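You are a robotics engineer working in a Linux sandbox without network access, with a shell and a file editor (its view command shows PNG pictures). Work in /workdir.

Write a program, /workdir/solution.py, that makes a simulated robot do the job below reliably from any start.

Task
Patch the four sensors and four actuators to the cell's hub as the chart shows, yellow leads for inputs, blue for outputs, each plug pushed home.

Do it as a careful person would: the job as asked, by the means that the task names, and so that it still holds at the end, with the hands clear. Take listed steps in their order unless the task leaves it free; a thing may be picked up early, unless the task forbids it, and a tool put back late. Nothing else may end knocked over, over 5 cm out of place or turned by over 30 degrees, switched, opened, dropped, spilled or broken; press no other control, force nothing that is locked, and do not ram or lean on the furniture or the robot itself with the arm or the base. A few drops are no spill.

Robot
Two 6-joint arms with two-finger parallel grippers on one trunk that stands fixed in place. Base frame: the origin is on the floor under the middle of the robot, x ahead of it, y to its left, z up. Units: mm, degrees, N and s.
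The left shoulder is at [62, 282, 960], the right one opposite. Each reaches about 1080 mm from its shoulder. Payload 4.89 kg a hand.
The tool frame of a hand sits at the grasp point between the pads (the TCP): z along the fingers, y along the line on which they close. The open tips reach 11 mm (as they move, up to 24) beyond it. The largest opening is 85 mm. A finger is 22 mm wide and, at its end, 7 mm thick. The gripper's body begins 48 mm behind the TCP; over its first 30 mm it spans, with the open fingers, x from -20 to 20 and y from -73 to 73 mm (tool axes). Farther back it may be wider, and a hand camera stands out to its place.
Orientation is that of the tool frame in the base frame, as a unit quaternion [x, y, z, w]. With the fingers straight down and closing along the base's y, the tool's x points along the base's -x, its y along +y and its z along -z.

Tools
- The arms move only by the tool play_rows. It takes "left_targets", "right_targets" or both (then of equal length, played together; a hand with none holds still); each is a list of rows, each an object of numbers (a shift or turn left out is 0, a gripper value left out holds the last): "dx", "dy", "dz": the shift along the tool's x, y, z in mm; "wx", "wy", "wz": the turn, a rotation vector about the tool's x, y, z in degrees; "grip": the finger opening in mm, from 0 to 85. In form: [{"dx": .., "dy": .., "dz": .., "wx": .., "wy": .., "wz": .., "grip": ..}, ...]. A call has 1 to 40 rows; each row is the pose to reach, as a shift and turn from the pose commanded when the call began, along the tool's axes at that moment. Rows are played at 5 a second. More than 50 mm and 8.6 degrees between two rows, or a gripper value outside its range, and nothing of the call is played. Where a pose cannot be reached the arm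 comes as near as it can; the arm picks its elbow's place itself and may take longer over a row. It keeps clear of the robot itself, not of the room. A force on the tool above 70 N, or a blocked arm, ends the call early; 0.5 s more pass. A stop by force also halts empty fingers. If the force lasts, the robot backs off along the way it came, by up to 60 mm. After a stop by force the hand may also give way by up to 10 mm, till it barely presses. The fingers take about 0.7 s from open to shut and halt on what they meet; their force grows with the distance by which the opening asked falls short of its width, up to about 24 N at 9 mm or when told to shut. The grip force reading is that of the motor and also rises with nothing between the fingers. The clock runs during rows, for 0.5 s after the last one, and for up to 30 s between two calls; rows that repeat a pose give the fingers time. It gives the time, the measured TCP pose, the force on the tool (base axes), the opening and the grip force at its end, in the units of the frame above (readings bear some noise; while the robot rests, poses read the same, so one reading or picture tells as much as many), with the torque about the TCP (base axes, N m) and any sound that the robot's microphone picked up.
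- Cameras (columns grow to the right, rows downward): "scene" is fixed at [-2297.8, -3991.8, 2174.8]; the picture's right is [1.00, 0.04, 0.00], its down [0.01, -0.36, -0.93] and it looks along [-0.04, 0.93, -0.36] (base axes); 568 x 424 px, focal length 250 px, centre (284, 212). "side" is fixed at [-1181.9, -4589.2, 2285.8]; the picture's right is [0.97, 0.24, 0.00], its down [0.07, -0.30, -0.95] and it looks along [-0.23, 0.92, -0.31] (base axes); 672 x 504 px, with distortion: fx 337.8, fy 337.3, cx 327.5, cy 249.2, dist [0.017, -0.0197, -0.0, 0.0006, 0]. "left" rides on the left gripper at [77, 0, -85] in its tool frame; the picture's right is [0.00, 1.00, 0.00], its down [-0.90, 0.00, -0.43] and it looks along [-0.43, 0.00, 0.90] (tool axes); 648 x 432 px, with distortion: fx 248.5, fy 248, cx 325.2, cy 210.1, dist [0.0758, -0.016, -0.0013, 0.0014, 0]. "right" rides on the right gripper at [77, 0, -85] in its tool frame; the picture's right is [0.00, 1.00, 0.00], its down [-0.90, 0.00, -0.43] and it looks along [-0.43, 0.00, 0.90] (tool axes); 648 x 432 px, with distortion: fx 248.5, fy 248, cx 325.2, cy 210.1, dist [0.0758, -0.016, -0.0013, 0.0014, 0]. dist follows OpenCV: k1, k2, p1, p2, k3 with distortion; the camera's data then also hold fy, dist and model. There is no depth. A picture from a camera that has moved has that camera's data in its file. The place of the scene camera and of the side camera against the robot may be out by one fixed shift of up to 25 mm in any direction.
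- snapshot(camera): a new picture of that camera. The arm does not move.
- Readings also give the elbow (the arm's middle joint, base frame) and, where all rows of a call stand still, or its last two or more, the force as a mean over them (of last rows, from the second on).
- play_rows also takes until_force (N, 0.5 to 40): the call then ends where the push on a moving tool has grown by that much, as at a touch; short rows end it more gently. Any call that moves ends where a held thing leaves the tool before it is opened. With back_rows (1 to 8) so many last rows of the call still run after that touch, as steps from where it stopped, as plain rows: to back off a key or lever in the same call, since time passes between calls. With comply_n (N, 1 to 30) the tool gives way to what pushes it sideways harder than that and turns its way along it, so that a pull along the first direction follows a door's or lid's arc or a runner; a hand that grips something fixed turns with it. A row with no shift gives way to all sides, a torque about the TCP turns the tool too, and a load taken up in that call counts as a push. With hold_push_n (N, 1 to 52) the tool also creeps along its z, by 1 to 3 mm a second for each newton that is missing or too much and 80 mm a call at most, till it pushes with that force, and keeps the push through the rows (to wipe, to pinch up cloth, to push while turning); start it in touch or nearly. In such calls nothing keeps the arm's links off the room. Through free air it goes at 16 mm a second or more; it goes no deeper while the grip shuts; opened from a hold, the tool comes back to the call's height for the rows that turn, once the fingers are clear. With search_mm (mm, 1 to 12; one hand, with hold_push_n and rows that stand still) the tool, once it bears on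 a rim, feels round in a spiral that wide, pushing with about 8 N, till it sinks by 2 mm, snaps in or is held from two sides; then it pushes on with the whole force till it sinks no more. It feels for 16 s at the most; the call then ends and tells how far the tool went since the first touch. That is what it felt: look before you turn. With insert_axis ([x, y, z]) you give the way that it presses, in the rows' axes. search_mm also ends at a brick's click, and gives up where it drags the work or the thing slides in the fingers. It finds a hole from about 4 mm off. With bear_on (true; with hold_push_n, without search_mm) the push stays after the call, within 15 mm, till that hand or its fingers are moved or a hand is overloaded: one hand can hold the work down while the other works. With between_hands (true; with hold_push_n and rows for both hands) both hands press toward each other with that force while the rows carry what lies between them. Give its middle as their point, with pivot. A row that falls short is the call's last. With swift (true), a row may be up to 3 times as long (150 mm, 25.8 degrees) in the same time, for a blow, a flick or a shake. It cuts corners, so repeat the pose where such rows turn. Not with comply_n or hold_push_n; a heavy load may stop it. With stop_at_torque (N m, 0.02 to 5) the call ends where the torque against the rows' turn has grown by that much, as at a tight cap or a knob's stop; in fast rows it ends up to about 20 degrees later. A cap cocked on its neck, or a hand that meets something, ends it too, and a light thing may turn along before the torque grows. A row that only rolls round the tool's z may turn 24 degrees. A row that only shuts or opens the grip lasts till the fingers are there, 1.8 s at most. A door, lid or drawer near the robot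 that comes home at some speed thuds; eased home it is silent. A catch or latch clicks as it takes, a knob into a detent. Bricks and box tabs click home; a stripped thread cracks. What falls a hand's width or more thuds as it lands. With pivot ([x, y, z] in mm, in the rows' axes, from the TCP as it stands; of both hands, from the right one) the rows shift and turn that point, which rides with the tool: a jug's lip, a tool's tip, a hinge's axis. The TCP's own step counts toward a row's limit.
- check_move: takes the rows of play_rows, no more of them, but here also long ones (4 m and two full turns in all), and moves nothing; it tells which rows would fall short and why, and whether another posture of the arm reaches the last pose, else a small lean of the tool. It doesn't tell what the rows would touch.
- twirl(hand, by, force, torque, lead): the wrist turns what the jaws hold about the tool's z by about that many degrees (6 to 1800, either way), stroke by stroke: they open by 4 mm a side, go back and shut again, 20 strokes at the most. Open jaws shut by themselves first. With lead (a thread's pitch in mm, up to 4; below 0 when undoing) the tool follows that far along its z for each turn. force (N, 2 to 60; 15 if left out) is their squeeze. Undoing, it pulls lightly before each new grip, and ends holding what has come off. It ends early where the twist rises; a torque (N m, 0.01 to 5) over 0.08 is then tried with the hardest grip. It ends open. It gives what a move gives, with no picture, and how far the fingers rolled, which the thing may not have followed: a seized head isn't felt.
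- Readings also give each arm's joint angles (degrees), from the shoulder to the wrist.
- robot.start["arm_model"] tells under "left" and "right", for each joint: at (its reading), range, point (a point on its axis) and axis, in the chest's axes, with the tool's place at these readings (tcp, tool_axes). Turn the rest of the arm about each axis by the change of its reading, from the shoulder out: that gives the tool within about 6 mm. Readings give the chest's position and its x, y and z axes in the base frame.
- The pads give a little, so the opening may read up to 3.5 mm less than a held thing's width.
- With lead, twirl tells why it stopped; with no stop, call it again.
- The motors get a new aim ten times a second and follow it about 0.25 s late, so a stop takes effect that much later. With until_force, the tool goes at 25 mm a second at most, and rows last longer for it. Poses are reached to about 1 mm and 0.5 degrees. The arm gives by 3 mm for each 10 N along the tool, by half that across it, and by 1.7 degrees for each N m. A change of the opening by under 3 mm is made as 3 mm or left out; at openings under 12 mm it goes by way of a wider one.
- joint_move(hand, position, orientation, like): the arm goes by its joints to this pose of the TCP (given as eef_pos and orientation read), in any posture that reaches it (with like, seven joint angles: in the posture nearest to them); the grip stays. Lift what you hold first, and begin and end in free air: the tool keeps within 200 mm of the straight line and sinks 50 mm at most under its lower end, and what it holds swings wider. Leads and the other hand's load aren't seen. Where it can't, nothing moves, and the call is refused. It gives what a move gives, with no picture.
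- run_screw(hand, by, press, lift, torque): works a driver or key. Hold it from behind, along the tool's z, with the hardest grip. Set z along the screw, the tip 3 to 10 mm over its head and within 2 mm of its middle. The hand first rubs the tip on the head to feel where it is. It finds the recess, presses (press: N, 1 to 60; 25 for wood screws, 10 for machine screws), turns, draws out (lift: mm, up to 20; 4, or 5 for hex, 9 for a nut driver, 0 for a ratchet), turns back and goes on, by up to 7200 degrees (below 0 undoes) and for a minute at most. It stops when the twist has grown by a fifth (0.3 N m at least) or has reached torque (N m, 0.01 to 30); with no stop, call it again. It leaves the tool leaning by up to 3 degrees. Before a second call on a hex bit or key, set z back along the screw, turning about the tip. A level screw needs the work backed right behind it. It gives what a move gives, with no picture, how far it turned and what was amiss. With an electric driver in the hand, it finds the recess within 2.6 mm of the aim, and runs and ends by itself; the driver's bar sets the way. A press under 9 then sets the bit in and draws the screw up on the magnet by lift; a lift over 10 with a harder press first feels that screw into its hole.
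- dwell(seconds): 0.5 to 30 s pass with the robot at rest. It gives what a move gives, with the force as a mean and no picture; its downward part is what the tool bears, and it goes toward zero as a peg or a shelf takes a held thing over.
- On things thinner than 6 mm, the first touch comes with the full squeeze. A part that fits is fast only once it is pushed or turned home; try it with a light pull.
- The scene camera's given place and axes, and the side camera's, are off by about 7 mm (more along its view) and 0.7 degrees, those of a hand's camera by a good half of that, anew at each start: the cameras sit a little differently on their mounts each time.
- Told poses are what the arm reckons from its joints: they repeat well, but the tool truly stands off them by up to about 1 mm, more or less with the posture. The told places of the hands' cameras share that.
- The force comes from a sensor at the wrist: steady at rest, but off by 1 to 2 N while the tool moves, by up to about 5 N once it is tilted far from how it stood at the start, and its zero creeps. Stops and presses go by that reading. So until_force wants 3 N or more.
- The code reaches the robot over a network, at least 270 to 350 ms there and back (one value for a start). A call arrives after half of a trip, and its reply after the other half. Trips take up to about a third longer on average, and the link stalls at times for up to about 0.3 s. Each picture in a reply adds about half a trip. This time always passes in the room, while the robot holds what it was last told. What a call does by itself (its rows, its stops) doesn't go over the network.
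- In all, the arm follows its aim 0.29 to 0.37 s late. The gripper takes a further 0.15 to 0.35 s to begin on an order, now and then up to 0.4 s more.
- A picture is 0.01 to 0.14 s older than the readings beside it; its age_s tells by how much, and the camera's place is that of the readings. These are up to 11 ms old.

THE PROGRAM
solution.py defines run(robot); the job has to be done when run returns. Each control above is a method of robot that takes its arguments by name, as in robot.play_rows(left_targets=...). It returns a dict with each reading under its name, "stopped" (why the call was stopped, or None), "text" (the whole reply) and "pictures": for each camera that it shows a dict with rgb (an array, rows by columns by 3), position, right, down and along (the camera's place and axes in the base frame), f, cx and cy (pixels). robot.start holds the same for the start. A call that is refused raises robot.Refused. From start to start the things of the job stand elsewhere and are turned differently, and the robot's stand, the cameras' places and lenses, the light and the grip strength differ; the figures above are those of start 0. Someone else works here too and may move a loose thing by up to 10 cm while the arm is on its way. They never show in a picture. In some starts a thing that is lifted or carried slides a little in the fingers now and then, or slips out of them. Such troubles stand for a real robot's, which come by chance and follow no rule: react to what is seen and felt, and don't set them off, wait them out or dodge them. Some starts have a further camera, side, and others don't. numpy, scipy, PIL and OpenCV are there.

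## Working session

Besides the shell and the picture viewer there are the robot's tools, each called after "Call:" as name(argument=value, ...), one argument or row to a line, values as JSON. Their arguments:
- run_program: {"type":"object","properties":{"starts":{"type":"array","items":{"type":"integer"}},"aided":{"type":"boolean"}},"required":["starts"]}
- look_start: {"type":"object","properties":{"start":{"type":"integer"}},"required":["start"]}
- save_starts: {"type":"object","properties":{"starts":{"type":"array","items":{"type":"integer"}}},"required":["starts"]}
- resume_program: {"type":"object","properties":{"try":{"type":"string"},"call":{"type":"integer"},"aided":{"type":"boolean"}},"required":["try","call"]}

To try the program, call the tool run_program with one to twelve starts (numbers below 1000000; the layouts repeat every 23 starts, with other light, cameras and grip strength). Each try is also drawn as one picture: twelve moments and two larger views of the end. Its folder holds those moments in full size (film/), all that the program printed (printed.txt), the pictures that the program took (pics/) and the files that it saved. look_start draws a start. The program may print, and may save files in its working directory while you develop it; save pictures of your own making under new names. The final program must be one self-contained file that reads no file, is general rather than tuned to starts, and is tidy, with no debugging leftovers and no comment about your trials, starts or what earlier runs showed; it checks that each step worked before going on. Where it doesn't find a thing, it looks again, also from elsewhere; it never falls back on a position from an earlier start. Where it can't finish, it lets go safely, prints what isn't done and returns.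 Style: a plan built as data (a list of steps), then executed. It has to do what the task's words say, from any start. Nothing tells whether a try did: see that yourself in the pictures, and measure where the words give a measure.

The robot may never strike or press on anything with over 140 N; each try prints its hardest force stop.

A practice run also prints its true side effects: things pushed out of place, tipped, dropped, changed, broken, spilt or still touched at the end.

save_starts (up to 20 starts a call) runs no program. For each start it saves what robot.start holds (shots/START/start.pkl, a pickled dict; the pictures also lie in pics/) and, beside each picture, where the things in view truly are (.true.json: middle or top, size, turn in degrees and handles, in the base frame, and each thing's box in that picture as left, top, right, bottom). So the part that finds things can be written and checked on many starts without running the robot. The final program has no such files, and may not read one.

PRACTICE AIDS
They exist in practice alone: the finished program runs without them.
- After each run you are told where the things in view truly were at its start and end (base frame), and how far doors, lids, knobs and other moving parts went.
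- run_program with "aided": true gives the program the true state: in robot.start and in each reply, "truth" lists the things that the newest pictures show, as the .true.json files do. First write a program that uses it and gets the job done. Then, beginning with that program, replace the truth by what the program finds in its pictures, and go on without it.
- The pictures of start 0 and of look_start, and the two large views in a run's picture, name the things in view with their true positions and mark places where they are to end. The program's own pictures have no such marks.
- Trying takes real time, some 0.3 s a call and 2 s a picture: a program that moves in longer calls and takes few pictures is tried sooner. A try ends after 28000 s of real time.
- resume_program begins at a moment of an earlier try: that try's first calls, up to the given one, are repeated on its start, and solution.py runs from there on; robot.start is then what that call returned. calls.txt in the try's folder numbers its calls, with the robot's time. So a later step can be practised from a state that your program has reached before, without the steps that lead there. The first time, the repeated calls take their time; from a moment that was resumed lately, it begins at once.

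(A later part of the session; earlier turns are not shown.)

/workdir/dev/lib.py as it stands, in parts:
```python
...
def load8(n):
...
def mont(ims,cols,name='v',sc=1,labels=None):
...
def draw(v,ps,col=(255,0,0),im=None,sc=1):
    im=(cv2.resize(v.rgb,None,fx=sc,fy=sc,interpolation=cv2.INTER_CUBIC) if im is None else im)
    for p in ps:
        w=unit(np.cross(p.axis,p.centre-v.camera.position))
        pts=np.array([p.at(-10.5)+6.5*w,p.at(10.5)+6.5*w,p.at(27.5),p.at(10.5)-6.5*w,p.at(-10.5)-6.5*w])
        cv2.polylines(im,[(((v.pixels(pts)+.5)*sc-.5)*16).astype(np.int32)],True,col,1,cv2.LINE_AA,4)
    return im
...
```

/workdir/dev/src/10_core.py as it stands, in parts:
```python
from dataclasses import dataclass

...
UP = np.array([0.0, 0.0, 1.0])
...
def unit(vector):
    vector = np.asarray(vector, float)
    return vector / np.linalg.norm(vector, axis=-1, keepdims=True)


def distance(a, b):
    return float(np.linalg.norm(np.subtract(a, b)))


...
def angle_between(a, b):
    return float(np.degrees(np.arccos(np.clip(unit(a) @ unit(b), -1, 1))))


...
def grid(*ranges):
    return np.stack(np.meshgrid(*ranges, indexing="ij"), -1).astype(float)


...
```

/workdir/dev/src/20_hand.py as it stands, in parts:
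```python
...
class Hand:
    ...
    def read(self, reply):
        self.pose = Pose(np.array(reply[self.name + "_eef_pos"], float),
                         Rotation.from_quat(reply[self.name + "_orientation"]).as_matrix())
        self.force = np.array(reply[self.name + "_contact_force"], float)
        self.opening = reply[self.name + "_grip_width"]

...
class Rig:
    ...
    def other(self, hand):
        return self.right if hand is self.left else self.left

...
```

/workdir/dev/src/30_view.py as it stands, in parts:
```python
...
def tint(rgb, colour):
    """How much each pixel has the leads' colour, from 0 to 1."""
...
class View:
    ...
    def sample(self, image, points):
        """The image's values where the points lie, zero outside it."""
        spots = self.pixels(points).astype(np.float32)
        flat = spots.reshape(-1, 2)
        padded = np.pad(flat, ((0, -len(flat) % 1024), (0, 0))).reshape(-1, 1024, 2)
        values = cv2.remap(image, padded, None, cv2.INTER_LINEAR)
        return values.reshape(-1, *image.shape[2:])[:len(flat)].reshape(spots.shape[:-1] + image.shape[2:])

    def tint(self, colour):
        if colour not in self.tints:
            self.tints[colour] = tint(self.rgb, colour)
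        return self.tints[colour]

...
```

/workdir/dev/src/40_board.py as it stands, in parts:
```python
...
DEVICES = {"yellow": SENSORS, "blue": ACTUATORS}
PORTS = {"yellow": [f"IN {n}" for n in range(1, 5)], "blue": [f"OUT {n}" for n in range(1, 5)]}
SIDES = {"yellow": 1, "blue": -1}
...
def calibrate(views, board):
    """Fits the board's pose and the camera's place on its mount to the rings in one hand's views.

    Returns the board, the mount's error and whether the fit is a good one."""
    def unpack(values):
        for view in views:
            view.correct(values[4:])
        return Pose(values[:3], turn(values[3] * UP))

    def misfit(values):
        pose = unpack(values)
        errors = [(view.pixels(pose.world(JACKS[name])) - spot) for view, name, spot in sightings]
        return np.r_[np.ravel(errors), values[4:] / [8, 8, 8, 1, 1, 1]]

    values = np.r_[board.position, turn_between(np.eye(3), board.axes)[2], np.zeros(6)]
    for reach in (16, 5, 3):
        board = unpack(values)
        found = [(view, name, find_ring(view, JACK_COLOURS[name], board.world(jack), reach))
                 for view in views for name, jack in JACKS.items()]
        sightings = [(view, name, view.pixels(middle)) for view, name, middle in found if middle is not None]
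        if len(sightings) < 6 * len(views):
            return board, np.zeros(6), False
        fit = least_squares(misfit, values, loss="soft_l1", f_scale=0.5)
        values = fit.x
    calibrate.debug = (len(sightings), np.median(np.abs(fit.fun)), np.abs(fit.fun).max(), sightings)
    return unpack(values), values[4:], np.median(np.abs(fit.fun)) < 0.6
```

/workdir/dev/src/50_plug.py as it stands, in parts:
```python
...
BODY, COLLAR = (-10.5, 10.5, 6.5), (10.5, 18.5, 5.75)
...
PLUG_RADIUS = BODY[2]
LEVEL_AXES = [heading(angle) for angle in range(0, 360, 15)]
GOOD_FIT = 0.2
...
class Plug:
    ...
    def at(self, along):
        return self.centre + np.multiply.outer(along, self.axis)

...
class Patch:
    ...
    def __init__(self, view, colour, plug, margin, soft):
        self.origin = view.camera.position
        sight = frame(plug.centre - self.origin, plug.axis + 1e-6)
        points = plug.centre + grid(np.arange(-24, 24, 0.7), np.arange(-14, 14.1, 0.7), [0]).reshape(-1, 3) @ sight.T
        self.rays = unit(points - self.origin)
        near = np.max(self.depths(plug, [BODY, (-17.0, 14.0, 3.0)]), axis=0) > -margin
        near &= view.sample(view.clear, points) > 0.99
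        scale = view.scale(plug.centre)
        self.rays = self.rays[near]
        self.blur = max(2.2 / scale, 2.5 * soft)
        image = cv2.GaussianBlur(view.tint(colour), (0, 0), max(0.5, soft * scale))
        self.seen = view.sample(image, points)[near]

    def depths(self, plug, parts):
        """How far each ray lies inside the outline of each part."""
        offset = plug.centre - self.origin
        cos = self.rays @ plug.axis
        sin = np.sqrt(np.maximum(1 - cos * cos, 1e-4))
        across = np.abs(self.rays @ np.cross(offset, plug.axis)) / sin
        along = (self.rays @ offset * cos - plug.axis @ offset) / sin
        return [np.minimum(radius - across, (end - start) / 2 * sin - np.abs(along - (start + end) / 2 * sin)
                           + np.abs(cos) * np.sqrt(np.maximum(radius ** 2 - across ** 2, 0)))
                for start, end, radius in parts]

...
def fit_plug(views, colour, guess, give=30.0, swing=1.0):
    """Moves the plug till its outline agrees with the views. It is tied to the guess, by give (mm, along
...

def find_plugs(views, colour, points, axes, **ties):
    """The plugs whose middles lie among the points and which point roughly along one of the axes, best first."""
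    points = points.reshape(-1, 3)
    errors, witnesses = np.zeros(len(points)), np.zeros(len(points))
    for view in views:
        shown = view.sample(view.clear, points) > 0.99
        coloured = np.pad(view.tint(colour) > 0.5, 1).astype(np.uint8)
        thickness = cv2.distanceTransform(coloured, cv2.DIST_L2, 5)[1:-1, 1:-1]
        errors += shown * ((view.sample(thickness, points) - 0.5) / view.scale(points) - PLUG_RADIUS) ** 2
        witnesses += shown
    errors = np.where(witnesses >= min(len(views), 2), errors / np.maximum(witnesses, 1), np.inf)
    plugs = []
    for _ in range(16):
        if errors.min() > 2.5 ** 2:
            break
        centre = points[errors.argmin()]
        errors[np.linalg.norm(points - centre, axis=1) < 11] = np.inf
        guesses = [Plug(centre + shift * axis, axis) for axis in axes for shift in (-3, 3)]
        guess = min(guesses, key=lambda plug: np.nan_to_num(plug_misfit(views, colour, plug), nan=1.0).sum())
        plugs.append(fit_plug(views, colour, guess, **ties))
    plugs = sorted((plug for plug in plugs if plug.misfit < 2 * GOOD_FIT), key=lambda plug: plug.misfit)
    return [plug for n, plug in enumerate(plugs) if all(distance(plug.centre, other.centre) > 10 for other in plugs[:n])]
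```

View /workdir/view/v.png

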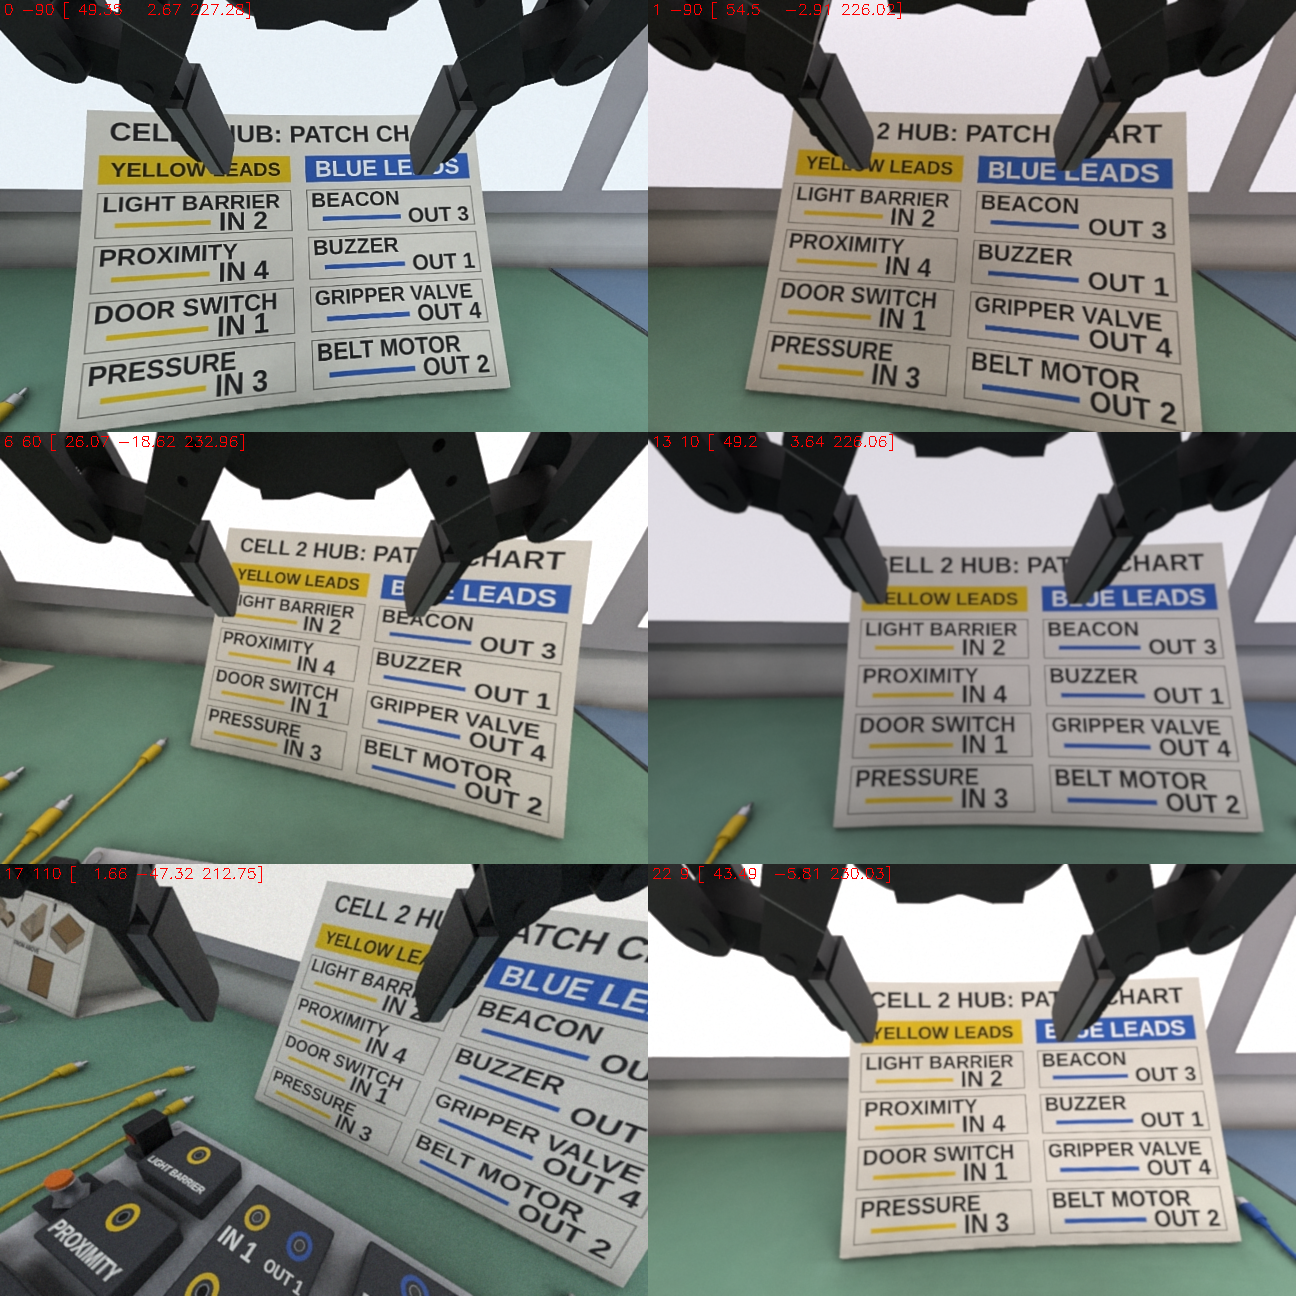

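```bash
cd /workdir/dev; cat > src/45_chart.py <<'EOF'


# ---------------------------------------------------------------- the chart

# Each of the chart's cells has a bar in the lead's colour, a device's name over it and a port beside it.
BAR_LENGTH, COLUMN_PITCH, ROW_PITCH = 120, 280, 76
CELL_ORIGIN = (40, 60)
NAME_FIELD, PORT_FIELD = np.s_[16:44, 24:264], np.s_[45:76, 168:264]


def chart_bars(picture, colour):
    """The two ends of each straight, thin bar of this colour, from the top down."""
    count, labels = cv2.connectedComponents((tint(picture, colour) > 0.25).astype(np.uint8))
    bars = []
    for label in range(1, count):
        spots = np.argwhere(labels == label)[:, ::-1]
        if len(spots) >= 60:
            variances, directions = np.linalg.eigh(np.cov(spots.T))
            thickness, length = np.sqrt(12 * variances)
            half = directions[:, 1] * np.sign(directions[0, 1]) * length / 2
            if 35 < length < 160 and length > 7 * thickness and abs(half[1]) < 0.6 * half[0]:
                bars.append(spots.mean(0) + [-half, half])
    return sorted(sorted(bars, key=lambda bar: distance(*bar))[-7:], key=lambda bar: bar[:, 1].mean())


def chart_cells(view):
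    """The chart's eight cells, upright and square-on, by colour; None if they aren't in the picture."""
    lens = np.array([[view.focal[0], 0, view.centre[0]], [0, view.focal[1], view.centre[1]], [0, 0, 1]])
    picture = np.ascontiguousarray(cv2.undistort(view.rgb, lens, view.distortion)[::-1, ::-1])
    places = np.array([[(column * COLUMN_PITCH + end, row * ROW_PITCH) for end in (0, BAR_LENGTH)]
                       for column in range(2) for row in range(4)], float)
    best, flatten = 4.0, None
    for yellow, blue in product(*(combinations(chart_bars(picture, colour), 4) for colour in SIDES)):
        ends = np.reshape(yellow + blue, (-1, 1, 2))
        mapping, _ = cv2.findHomography(ends, places.reshape(-1, 1, 2))
        if mapping is not None:
            error = np.abs(cv2.perspectiveTransform(ends, mapping).ravel() - places.ravel()).max()
            if error < best:
                best, flatten = error, mapping
    if flatten is None:
        return None
    grey = cv2.cvtColor(picture, cv2.COLOR_RGB2GRAY)
    cells = [cv2.warpPerspective(grey, np.array([[1, 0, CELL_ORIGIN[0] - x], [0, 1, CELL_ORIGIN[1] - y], [0, 0, 1]])
                                 @ flatten, (COLUMN_PITCH, 90), flags=cv2.INTER_CUBIC) for x, y in places[:, 0]]
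    return dict(zip(SIDES, (cells[:4], cells[4:])))
EOF
sed -i 's/^from dataclasses import dataclass/from dataclasses import dataclass\nfrom itertools import combinations, permutations, product/' src/10_core.py
cat > a6.py <<'EOF'
from lib import *
ims=[];L=[]
for n in (0,1,2,3,6,8,13,17,18,20,21,22):
    V,b=load8(n); c=chart_cells(V['chart'])
    v=V['chart']
    lens = np.array([[v.focal[0], 0, v.centre[0]], [0, v.focal[1], v.centre[1]], [0, 0, 1]])
    picture = np.ascontiguousarray(cv2.undistort(v.rgb, lens, v.distortion)[::-1, ::-1])
    bars=[chart_bars(picture,col) for col in SIDES]
    print(n,c is not None,[len(x) for x in bars])
    if [len(x) for x in bars]==[4,4]:
        ends=np.reshape(bars[0]+bars[1],(-1,1,2)); 
        H=cv2.getPerspectiveTransform(ends[[0,6,9,15]].astype(np.float32),np.float32([[0,0],[0,228],[400,0],[400,228]]))
        print(cv2.perspectiveTransform(ends,H).reshape(8,4)[[0,1,5,7]].round(1).tolist())
    if c and len(ims)<32:
        for col in SIDES:
            for cell in c[col]:
                im=np.dstack([cell]*3)
                for f in (NAME_FIELD,PORT_FIELD): cv2.rectangle(im,(f[1].start,f[0].start),(f[1].stop,f[0].stop),(255,0,0))
                ims.append(im)
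if ims: mont(ims,4)
EOF
python3 a6.py
```

```text
0 True [4, 4]
[[-0.0, 0.0, 120.0, -0.4], [0.0, 75.7, 120.0, 75.4], [279.4, 75.6, 399.9, 75.6], [281.0, 228.0, 400.0, 228.0]]
1 True [4, 4]
[[0.0, -0.0, 120.7, 0.3], [0.2, 76.1, 118.7, 76.2], [283.3, 76.0, 400.4, 76.3], [280.9, 228.1, 400.0, 228.0]]
2 True [4, 4]
[[-0.0, -0.0, 119.8, 0.2], [-0.1, 75.6, 119.8, 75.8], [279.3, 75.6, 398.6, 75.6], [282.0, 227.9, 400.0, 228.0]]
3 True [4, 4]
[[-0.0, 0.0, 119.5, 0.2], [-1.6, 76.0, 119.2, 76.0], [279.1, 75.9, 398.2, 76.4], [280.8, 228.0, 400.0, 228.0]]
6 True [4, 4]
[[-0.0, -0.0, 119.4, -0.0], [1.3, 76.1, 119.6, 76.0], [283.1, 76.0, 400.8, 75.9], [283.4, 228.1, 400.0, 228.0]]
8 True [4, 4]
[[0.0, 0.0, 121.4, -0.1], [-0.2, 76.0, 121.2, 75.7], [283.5, 76.0, 401.4, 75.4], [281.2, 227.7, 400.0, 228.0]]
13 True [4, 4]
[[0.0, -0.0, 117.3, 0.2], [1.3, 76.5, 120.8, 75.7], [281.7, 76.1, 400.0, 76.3], [281.6, 227.8, 400.0, 228.0]]
17 True [5, 4]
18 True [4, 4]
[[-0.0, -0.0, 117.4, 0.3], [-0.3, 76.2, 119.4, 76.3], [282.2, 76.1, 399.1, 76.2], [281.7, 228.1, 400.0, 228.0]]
20 True [4, 4]
[[-0.0, -0.0, 120.1, 0.4], [0.3, 76.1, 120.8, 76.1], [283.7, 76.0, 400.3, 75.4], [281.5, 228.0, 400.0, 228.0]]
21 False [4, 4]
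[[-0.0, 0.0, 117.9, 0.0], [1.1, 76.0, 118.5, 75.9], [281.9, 75.8, 399.5, 75.9], [281.8, 228.2, 400.0, 228.0]]
22 True [4, 4]
[[0.0, 0.0, 119.3, 0.4], [-0.9, 76.0, 119.9, 76.3], [283.5, 75.7, 401.4, 76.1], [281.5, 228.2, 400.0, 228.0]]
```

View /workdir/view/v.png

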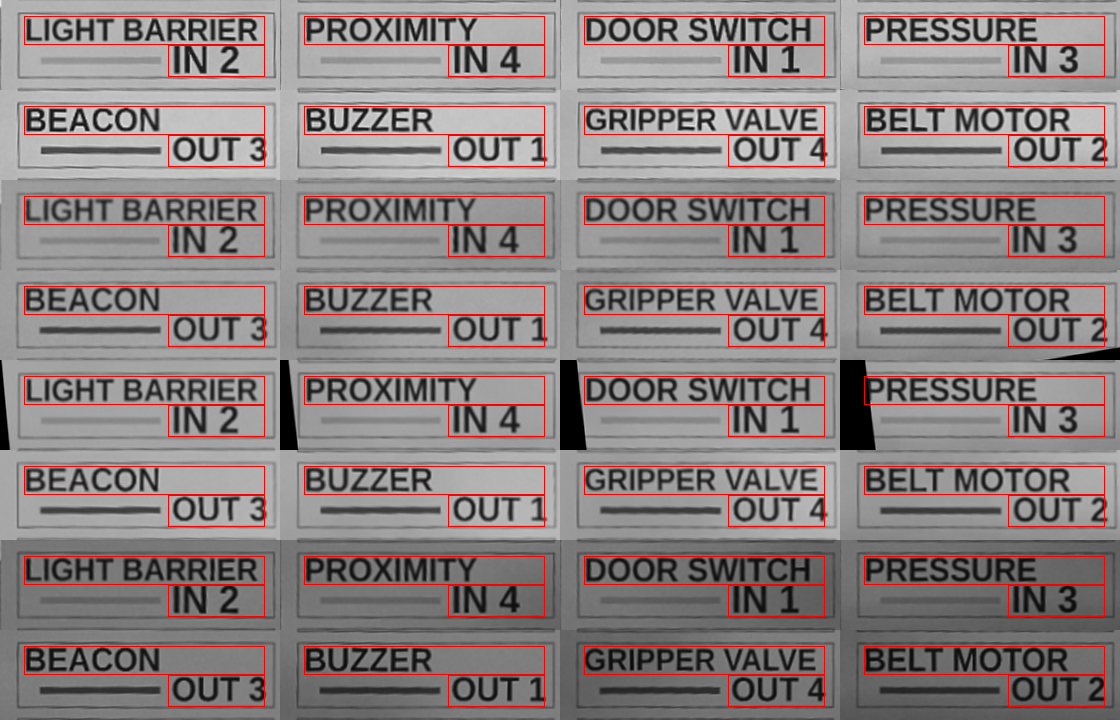

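```bash
cd /workdir/dev; python3 - <<'EOF'
s=open('src/45_chart.py').read()
s=s.replace("NAME_FIELD, PORT_FIELD = np.s_[16:44, 24:264], np.s_[45:76, 168:264]","NAME_FIELD, PORT_FIELD = np.s_[17:44, 22:266], np.s_[45:75, 168:271]")
s=s.replace("120, 280, 76","120, 281, 76").replace("best, flatten = 4.0, None","best, flatten = 6.0, None")
s+='''

def trimmed(ink):
    """The ink's bounding box, scaled to a standard height."""
    rows, columns = np.flatnonzero((ink > 0.6).sum(1) > 1), np.flatnonzero((ink > 0.6).sum(0) > 1)
    if len(rows) < 8 or len(columns) < 4:
        return np.zeros((20, 8), np.float32)
    box = ink[rows[0]:rows[-1] + 1, columns[0]:columns[-1] + 1]
    return cv2.resize(box, (max(4, round(20 * box.shape[1] / box.shape[0])), 20), interpolation=cv2.INTER_AREA)


def printed(field):
    dark, paper = np.percentile(field, [2, 85])
    return trimmed(np.clip((paper - field) / max(paper - dark, 10), 0, 1).astype(np.float32))


def lettered(text):
    ink = np.zeros((80, 50 * len(text) + 40), np.uint8)
    cv2.putText(ink, text, (15, 60), cv2.FONT_HERSHEY_SIMPLEX, 2, 255, 7)
    return trimmed(ink.astype(np.float32) / 255)


def last_glyph(ink):
    gaps = np.flatnonzero(ink[:, :-8].max(0) < 0.4)
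    return ink[:, gaps[-1] + 1:] if len(gaps) else ink


def unlikeness(ink, model):
    """How much two pieces of lettering differ when their columns may shift a little against each other."""
    ink = cv2.GaussianBlur(ink, (0, 0), 1.0)
    model = cv2.GaussianBlur(cv2.resize(model, ink.shape[::-1], interpolation=cv2.INTER_AREA), (0, 0), 1.0)
    costs = ((ink.T[:, None] - model.T[None]) ** 2).mean(-1)
    total = np.r_[0.0, np.full(len(costs), np.inf)]
    for row in costs:
        total = np.r_[np.inf, row + np.minimum(total[:-1], np.minimum(total[1:], np.r_[np.inf, total[:-2]]) + 0.04)]
    return total[-1] / len(costs)


def assign(inks, texts):
    """The text that each ink shows, every text being used once; None if that isn't plain."""
    models = [lettered(text) for text in texts]
    costs = np.array([[unlikeness(ink, model) for model in models] for ink in inks])
    (best, order), (second, _) = sorted((costs[range(4), order].sum(), order) for order in permutations(range(4)))[:2]
    assign.debug = (best, second, costs)
    return [texts[index] for index in order] if second > 1.1 * best else None


def read_chart(view):
    """Which device the chart gives to each port; None if it can't be read in this view."""
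    cells, wiring = chart_cells(view), {}
    if cells is None:
        return None
    for colour in SIDES:
        devices = assign([printed(cell[NAME_FIELD]) for cell in cells[colour]], DEVICES[colour])
        numbers = assign([last_glyph(printed(cell[PORT_FIELD])) for cell in cells[colour]], "1234")
        if devices is None or numbers is None:
            return None
        wiring.update({PORTS[colour][int(number) - 1]: device for device, number in zip(devices, numbers)})
    return wiring
'''
open('src/45_chart.py','w').write(s)
EOF
cat > a6.py <<'EOF'
from lib import *
for n in (0,1,2,3,6,8,13,17,18,20,21,22):
    V,b=load8(n); c=chart_cells(V['chart'])
    if c is None: print(n,None); continue
    o=[]
    for col in SIDES:
        d=assign([printed(cell[NAME_FIELD]) for cell in c[col]], DEVICES[col]); o.append((d==DEVICES[col],'%.2f %.2f'%(assign.debug[0],assign.debug[1]/assign.debug[0])))
        d=assign([last_glyph(printed(cell[PORT_FIELD])) for cell in c[col]], "1234"); o.append((d and ''.join(d),'%.2f %.2f'%(assign.debug[0],assign.debug[1]/assign.debug[0])))
    print(n,o)
print(assign.debug[2], read_chart(V['chart']))
EOF
python3 a6.py
```

```text
0 [(True, '0.07 2.86'), (None, '0.35 1.07'), (True, '0.08 2.86'), ('1342', '0.33 1.12')]
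1 [(True, '0.09 2.52'), (None, '0.36 1.07'), (True, '0.09 2.55'), (None, '0.34 1.03')]
2 [(True, '0.12 1.79'), (None, '0.36 1.06'), (True, '0.09 2.53'), (None, '0.32 1.05')]
3 [(True, '0.08 2.74'), (None, '0.34 1.08'), (True, '0.08 2.83'), (None, '0.34 1.01')]
6 [(True, '0.12 1.75'), (None, '0.36 1.05'), (True, '0.12 2.02'), (None, '0.32 1.05')]
8 [(True, '0.08 2.63'), (None, '0.36 1.01'), (True, '0.09 2.52'), ('1342', '0.33 1.12')]
13 [(True, '0.09 2.42'), (None, '0.36 1.02'), (True, '0.10 2.31'), (None, '0.30 1.02')]
17 [(True, '0.14 1.60'), ('1423', '0.37 1.15'), (True, '0.33 1.14'), (None, '0.34 1.04')]
18 [(True, '0.09 2.40'), (None, '0.34 1.07'), (True, '0.09 2.37'), ('1342', '0.30 1.10')]
20 [(True, '0.13 1.79'), (None, '0.37 1.03'), (True, '0.08 2.77'), (None, '0.33 1.01')]
21 None
22 [(True, '0.09 2.40'), (None, '0.36 1.08'), (True, '0.09 2.61'), ('1342', '0.30 1.14')]
[[0.1  0.08 0.06 0.2 ]
 [0.2  0.11 0.12 0.15]
 [0.14 0.23 0.14 0.05]
 [0.18 0.02 0.11 0.22]] None
```

```bash
cd /workdir/dev; cat > a7.py <<'EOF'
from lib import *
ims=[lettered(t) for t in '12341234']
for n in (0,1,13):
    V,b=load8(n); c=chart_cells(V['chart'])
    ims+=[last_glyph(printed(cell[PORT_FIELD])) for col in SIDES for cell in c[col]]
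    ims+=[(printed(cell[PORT_FIELD])) for col in SIDES for cell in c[col]]
mont(ims,8,sc=2)
EOF
python3 a7.py
```

```text
(no output)
```

View /workdir/view/v.png

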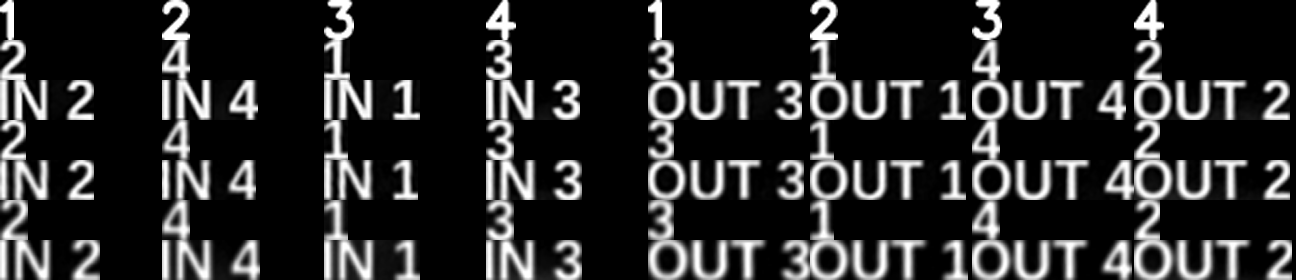

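```bash
cd /workdir/dev; python3 - <<'EOF'
s=open('src/45_chart.py').read()
s=s.replace("def lettered(text):","def lettered(text, font):").replace("cv2.FONT_HERSHEY_SIMPLEX, 2, 255, 7)","font, 2, 255, 6)")
s=s.replace("""    models = [lettered(text) for text in texts]
    costs = np.array([[unlikeness(ink, model) for model in models] for ink in inks])
""","""    models = [[lettered(text, font) for font in (cv2.FONT_HERSHEY_SIMPLEX, cv2.FONT_HERSHEY_COMPLEX)]
              for text in texts]
    costs = np.array([[min(unlikeness(ink, model) for model in faces) for faces in models] for ink in inks])
""")
open('src/45_chart.py','w').write(s)
EOF
python3 a6.py
```

```text
0 [(True, '0.06 3.20'), ('2413', '0.09 2.22'), (True, '0.07 3.08'), ('3142', '0.10 2.20')]
1 [(True, '0.07 2.98'), ('2413', '0.12 1.97'), (True, '0.07 2.98'), ('3142', '0.11 2.00')]
2 [(True, '0.10 2.00'), ('2413', '0.11 2.05'), (True, '0.08 2.68'), ('3142', '0.11 1.97')]
3 [(True, '0.07 3.02'), ('2413', '0.10 2.04'), (True, '0.07 3.07'), ('3142', '0.10 2.05')]
6 [(True, '0.11 1.82'), ('2413', '0.11 1.93'), (True, '0.11 2.04'), ('3142', '0.11 2.13')]
8 [(True, '0.06 3.02'), ('2413', '0.10 2.11'), (True, '0.07 2.85'), ('3142', '0.10 2.07')]
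13 [(True, '0.09 2.26'), ('2413', '0.14 1.80'), (True, '0.10 2.18'), ('3142', '0.12 1.91')]
17 [(True, '0.14 1.56'), (None, '0.27 1.09'), (True, '0.29 1.14'), (None, '0.31 1.05')]
18 [(True, '0.09 2.35'), ('2413', '0.12 1.67'), (True, '0.09 2.36'), ('3142', '0.12 1.89')]
20 [(True, '0.12 1.86'), ('2413', '0.11 2.07'), (True, '0.07 2.96'), ('3142', '0.11 2.14')]
21 None
22 [(True, '0.08 2.49'), ('2413', '0.12 1.85'), (True, '0.09 2.47'), ('3142', '0.12 1.80')]
[[0.09 0.07 0.04 0.18]
 [0.02 0.11 0.12 0.11]
 [0.14 0.19 0.15 0.05]
 [0.13 0.03 0.09 0.19]] {'IN 2': 'LIGHT BARRIER', 'IN 4': 'PROXIMITY', 'IN 1': 'DOOR SWITCH', 'IN 3': 'PRESSURE', 'OUT 3': 'BEACON', 'OUT 1': 'BUZZER', 'OUT 4': 'GRIPPER VALVE', 'OUT 2': 'BELT MOTOR'}
```

```bash
cd /workdir/dev; python3 - <<'EOF'
s=open('src/45_chart.py').read()
s=s.replace("    assign.debug = (best, second, costs)\n","").replace("second > 1.1 * best","second > 1.35 * best")
open('src/45_chart.py','w').write(s)
s=open('src/40_board.py').read()
s=s.replace("    calibrate.debug = (len(sightings), np.median(np.abs(fit.fun)), np.abs(fit.fun).max(), sightings)\n","")
open('src/40_board.py','w').write(s)
s=open('src/50_plug.py').read()
a=s.index("        points = plug.centre + grid(np.arange(-24"); b=s.index("    def depths")
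s=s[:a]+'''        step = 0.7
        points = plug.centre + grid(np.arange(-24, 24, step), np.arange(-14, 14.1, step), [0])[:, :, 0] @ sight.T
        self.rays = unit(points - self.origin)
        near = np.max(self.depths(plug, [BODY, (-17.0, 14.0, 3.0)]), axis=0) > -margin
        near &= view.sample(view.clear, points) > 0.99
        scale = view.scale(plug.centre)
        self.rays = self.rays[near]
        self.blur = max(2.2 / scale, 2.5 * soft)
        self.seen = cv2.GaussianBlur(view.sample(view.tint(colour), points), (0, 0), max(0.5 / scale, soft) / step)[near]

'''+s[b:]
a=s.index("def find_plugs")
s=s[:a]+'''def rough_plug(views, colour, centre, axes):
    """The plug near this point, along one of the axes, that best explains the colour round it."""
    marks = np.array([(along, across, 1) for along in (-8, 0, 8) for across in (-4, 4)] + [(-15, 0, 2), (-21, 0, 1)]
                     + [(along, across, -1) for along in (-6, 6) for across in (-9.5, 9.5)]
                     + [(16, 0, -2), (22, 0, -2), (-17, -7, -1), (-17, 7, -1)])
    guesses = [Plug(centre + shift * axis, axis) for axis in axes for shift in (-4, 0, 4)]
    spines = np.array([guess.at(marks[:, 0]) for guess in guesses])
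    scores = 0
    for view in views:
        sideways = unit(np.cross([guess.axis + 1e-6 for guess in guesses], centre - view.camera.position))
        scores = scores + view.sample(view.tint(colour), spines + marks[:, 1:2] * sideways[:, None]) @ marks[:, 2]
    return guesses[np.argmax(scores)]


def find_plugs(views, colour, points, axes):
    """The plugs whose middles lie among the points and which point roughly along one of the axes, best first."""
    points = points.reshape(-1, 3)
    errors = np.zeros(len(points))
    for view in views:
        coloured = np.pad(view.tint(colour) * view.clear > 0.5, 1).astype(np.uint8)
        thickness = cv2.distanceTransform(coloured, cv2.DIST_L2, 5)[1:-1, 1:-1]
        radii = (view.sample(thickness, points) - 0.5) / view.scale(points)
        errors = np.maximum(errors, np.abs(radii - PLUG_RADIUS))
        points, errors = points[errors < 3], errors[errors < 3]
    plugs = []
    while len(points) and len(plugs) < 24:
        centre = points[errors.argmin()]
        plugs.append(fit_plug(views, colour, rough_plug(views, colour, centre, axes)))
        apart = np.linalg.norm(points - centre, axis=1) > 12
        points, errors = points[apart], errors[apart]
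    plugs = sorted((plug for plug in plugs if plug.misfit < 2 * GOOD_FIT), key=lambda plug: plug.misfit)
    return [plug for n, plug in enumerate(plugs) if all(distance(plug.centre, other.centre) > 10 for other in plugs[:n])]
'''
open('src/50_plug.py','w').write(s)
EOF
cat > a8.py <<'EOF'
from lib import *
ims=[];L=[]
for n in (0,1,2,3,6,8,13,17,18,20,21,22):
    V,b=load8(n)
    for h,col,s in (('left','yellow',1),('right','blue',-1)):
        vs=[V[f'area_{h}{i}'] for i in range(2)]
        t0=time.time()
        ps=find_plugs(vs,col,grid(np.arange(570,1060,3.),b.position[1]+s*np.arange(100,560,3.),np.arange(744,790,3.)),LEVEL_AXES); dt=time.time()-t0
        ts=[t for v in vs for t in v.truth if t['name']==col+' plug']
        o=[]
        for p in ps:
            t=min(ts,key=lambda t:distance(t['centre'],p.centre)) if ts else None
            e=p.at(4.5)-t['centre'] if t else np.zeros(3)+99
            o.append('%.2f x%d z%.0f t%.0f e%.1f'%(p.misfit,p.centre[0],p.centre[2],90-angle_between(p.axis,UP),np.linalg.norm(e)))
        print(n,col,'%.1fs'%dt,' | '.join(o))
        if n in (0,8,13,20): ims.append(draw(vs[0],ps)); L.append(n)
mont(ims,2,labels=L,sc=0.9)
EOF
python3 a8.py
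```

```text
0 yellow 1.2s 0.10 x960 z745 t-2 e1.4 | 0.11 x1030 z745 t-2 e2.0 | 0.11 x950 z746 t0 e2.3 | 0.12 x728 z746 t0 e1.4 | 0.36 x754 z742 t2 e66.8 | 0.37 x660 z748 t-5 e4.3
0 blue 0.6s 0.07 x647 z747 t4 e1.3 | 0.11 x940 z746 t-6 e1.5 | 0.12 x945 z746 t-6 e0.7 | 0.13 x953 z746 t-7 e1.0 | 0.13 x951 z746 t-5 e0.8 | 0.34 x897 z787 t-12 e62.6
1 yellow 0.7s 0.09 x717 z746 t1 e0.6 | 0.09 x935 z746 t-4 e1.8 | 0.10 x664 z746 t1 e0.6 | 0.10 x1006 z745 t-3 e1.4 | 0.11 x692 z746 t-0 e0.7 | 0.11 x966 z745 t-3 e1.9 | 0.11 x994 z745 t-4 e1.5
1 blue 0.6s 0.08 x783 z745 t5 e288.7 | 0.10 x652 z747 t2 e0.9 | 0.14 x753 z747 t8 e157.7 | 0.18 x940 z745 t-10 e79.6 | 0.20 x956 z745 t-10 e1.4 | 0.24 x1055 z745 t-11 e194.2 | 0.36 x1021 z745 t-7 e133.5
2 yellow 0.8s 0.10 x666 z748 t2 e2.4 | 0.10 x942 z747 t-2 e0.8 | 0.10 x986 z747 t-4 e1.9 | 0.10 x956 z748 t-3 e2.9 | 0.11 x674 z747 t-1 e2.7 | 0.11 x684 z747 t-0 e2.5 | 0.12 x976 z747 t-2 e2.0 | 0.13 x640 z747 t-2 e2.2
2 blue 0.7s 0.07 x674 z748 t1 e1.9 | 0.08 x748 z747 t2 e1.4 | 0.09 x743 z748 t4 e2.4 | 0.14 x935 z747 t-9 e1.0 | 0.16 x976 z747 t-8 e1.0 | 0.18 x1045 z747 t-8 e1.0 | 0.19 x1026 z747 t-9 e1.0
3 yellow 0.8s 0.07 x660 z747 t0 e1.4 | 0.08 x666 z747 t2 e1.8 | 0.08 x646 z747 t-2 e1.0 | 0.10 x731 z747 t1 e1.1 | 0.11 x1031 z746 t-4 e2.6 | 0.12 x966 z746 t-3 e1.7 | 0.12 x948 z746 t-4 e1.4 | 0.12 x961 z747 t-5 e2.2
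3 blue 0.7s 0.05 x637 z745 t-0 e0.9 | 0.06 x665 z746 t1 e1.3 | 0.07 x721 z746 t3 e2.0 | 0.10 x945 z745 t-4 e1.4 | 0.10 x942 z745 t-5 e1.6 | 0.11 x969 z745 t-3 e1.4 | 0.11 x1025 z745 t-5 e2.4
6 yellow 0.6s 0.08 x673 z747 t1 e2.0 | 0.08 x692 z746 t1 e1.1 | 0.10 x756 z747 t2 e1.6 | 0.10 x995 z745 t-3 e1.1 | 0.11 x949 z746 t-4 e1.1 | 0.11 x973 z746 t-4 e1.7 | 0.11 x1056 z746 t-4 e1.0 | 0.35 x909 z743 t2 e65.9
6 blue 0.6s 0.09 x661 z746 t4 e1.2 | 0.10 x669 z746 t3 e0.6 | 0.12 x729 z746 t7 e1.1 | 0.17 x951 z745 t-11 e1.6 | 0.21 x965 z745 t-11 e1.8 | 0.21 x1032 z745 t-11 e1.9 | 0.22 x973 z745 t-11 e2.2
8 yellow 0.6s 0.10 x680 z747 t2 e1.9 | 0.10 x974 z746 t-0 e0.8 | 0.11 x1008 z746 t-2 e1.9 | 0.11 x956 z746 t-2 e1.5 | 0.11 x945 z746 t-2 e1.1 | 0.12 x707 z747 t-1 e1.8
8 blue 0.5s 0.08 x659 z746 t2 e0.8 | 0.09 x737 z746 t3 e0.4 | 0.09 x664 z746 t1 e0.9 | 0.11 x776 z746 t4 e1.0 | 0.14 x963 z745 t-6 e2.1 | 0.16 x964 z745 t-6 e1.0 | 0.19 x1030 z745 t-8 e3.1
13 yellow 0.8s 0.08 x737 z746 t1 e1.9 | 0.09 x933 z746 t-3 e0.5 | 0.10 x954 z746 t-4 e0.7 | 0.11 x1046 z746 t-5 e1.6 | 0.12 x763 z749 t6 e2.4 | 0.24 x764 z750 t-9 e5.2
13 blue 0.6s 0.08 x735 z746 t3 e149.8 | 0.14 x937 z746 t-6 e55.8 | 0.15 x934 z746 t-7 e1.2 | 0.16 x956 z745 t-7 e141.4 | 0.18 x1039 z746 t-7 e159.0
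17 yellow 0.6s 0.07 x660 z747 t3 e1.5 | 0.07 x670 z747 t1 e1.5 | 0.07 x743 z747 t1 e0.4 | 0.11 x945 z747 t-5 e2.4 | 0.13 x1026 z746 t-5 e1.9 | 0.13 x963 z746 t-7 e1.2 | 0.14 x973 z746 t-7 e2.4
17 blue 0.6s 0.08 x677 z746 t4 e0.8 | 0.11 x745 z746 t5 e1.0 | 0.15 x933 z746 t-5 e1.8 | 0.16 x949 z745 t-6 e1.3 | 0.17 x982 z745 t-8 e2.3 | 0.19 x1050 z745 t-8 e1.6
18 yellow 1.0s 0.10 x764 z746 t2 e2.4 | 0.10 x711 z746 t1 e1.7 | 0.13 x942 z745 t-7 e2.5 | 0.14 x946 z745 t-7 e1.5 | 0.16 x1007 z745 t-8 e1.7 | 0.32 x1060 z744 t-16 e12.4
18 blue 0.8s 0.06 x657 z747 t4 e1.6 | 0.08 x665 z746 t2 e1.0 | 0.15 x936 z745 t-9 e1.8 | 0.17 x969 z745 t-7 e1.2 | 0.17 x962 z745 t-9 e1.8 | 0.17 x948 z745 t-8 e1.2
20 yellow 1.3s 0.09 x923 z747 t-3 e3.0 | 0.10 x1039 z747 t-2 e2.9 | 0.10 x1002 z747 t-3 e2.3 | 0.11 x698 z747 t1 e1.7 | 0.12 x640 z748 t3 e3.2 | 0.12 x701 z747 t-1 e1.6 | 0.14 x756 z747 t-1 e1.7 | 0.31 x934 z750 t17 e11.9
20 blue 0.9s 0.11 x657 z748 t6 e105.5 | 0.11 x880 z746 t-15 e206.7 | 0.13 x674 z747 t6 e152.3 | 0.14 x741 z748 t8 e2.3 | 0.20 x962 z746 t-12 e80.4 | 0.22 x979 z746 t-12 e98.5 | 0.23 x1041 z746 t-13 e1.0
21 yellow 1.1s 0.09 x719 z746 t2 e0.6 | 0.10 x720 z746 t1 e0.8 | 0.10 x655 z746 t1 e0.6 | 0.11 x1022 z746 t-6 e1.4 | 0.12 x1015 z746 t-6 e1.3 | 0.13 x955 z746 t-6 e1.3 | 0.14 x959 z746 t-7 e1.1
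21 blue 0.9s 0.08 x643 z747 t1 e1.4 | 0.12 x753 z747 t5 e1.4 | 0.12 x784 z747 t7 e1.6 | 0.14 x947 z746 t-8 e1.3 | 0.15 x945 z746 t-9 e1.5 | 0.17 x1056 z746 t-8 e1.0
22 yellow 0.6s 0.09 x654 z746 t-1 e2.0 | 0.09 x683 z746 t0 e1.3 | 0.10 x937 z745 t-5 e0.9 | 0.11 x936 z746 t-5 e0.6 | 0.12 x956 z746 t-4 e1.7 | 0.13 x986 z746 t-6 e1.1
22 blue 0.5s 0.16 x795 z747 t9 e1.7 | 0.18 x940 z745 t-11 e1.8 | 0.19 x972 z745 t-10 e1.3 | 0.20 x940 z745 t-9 e1.6
```

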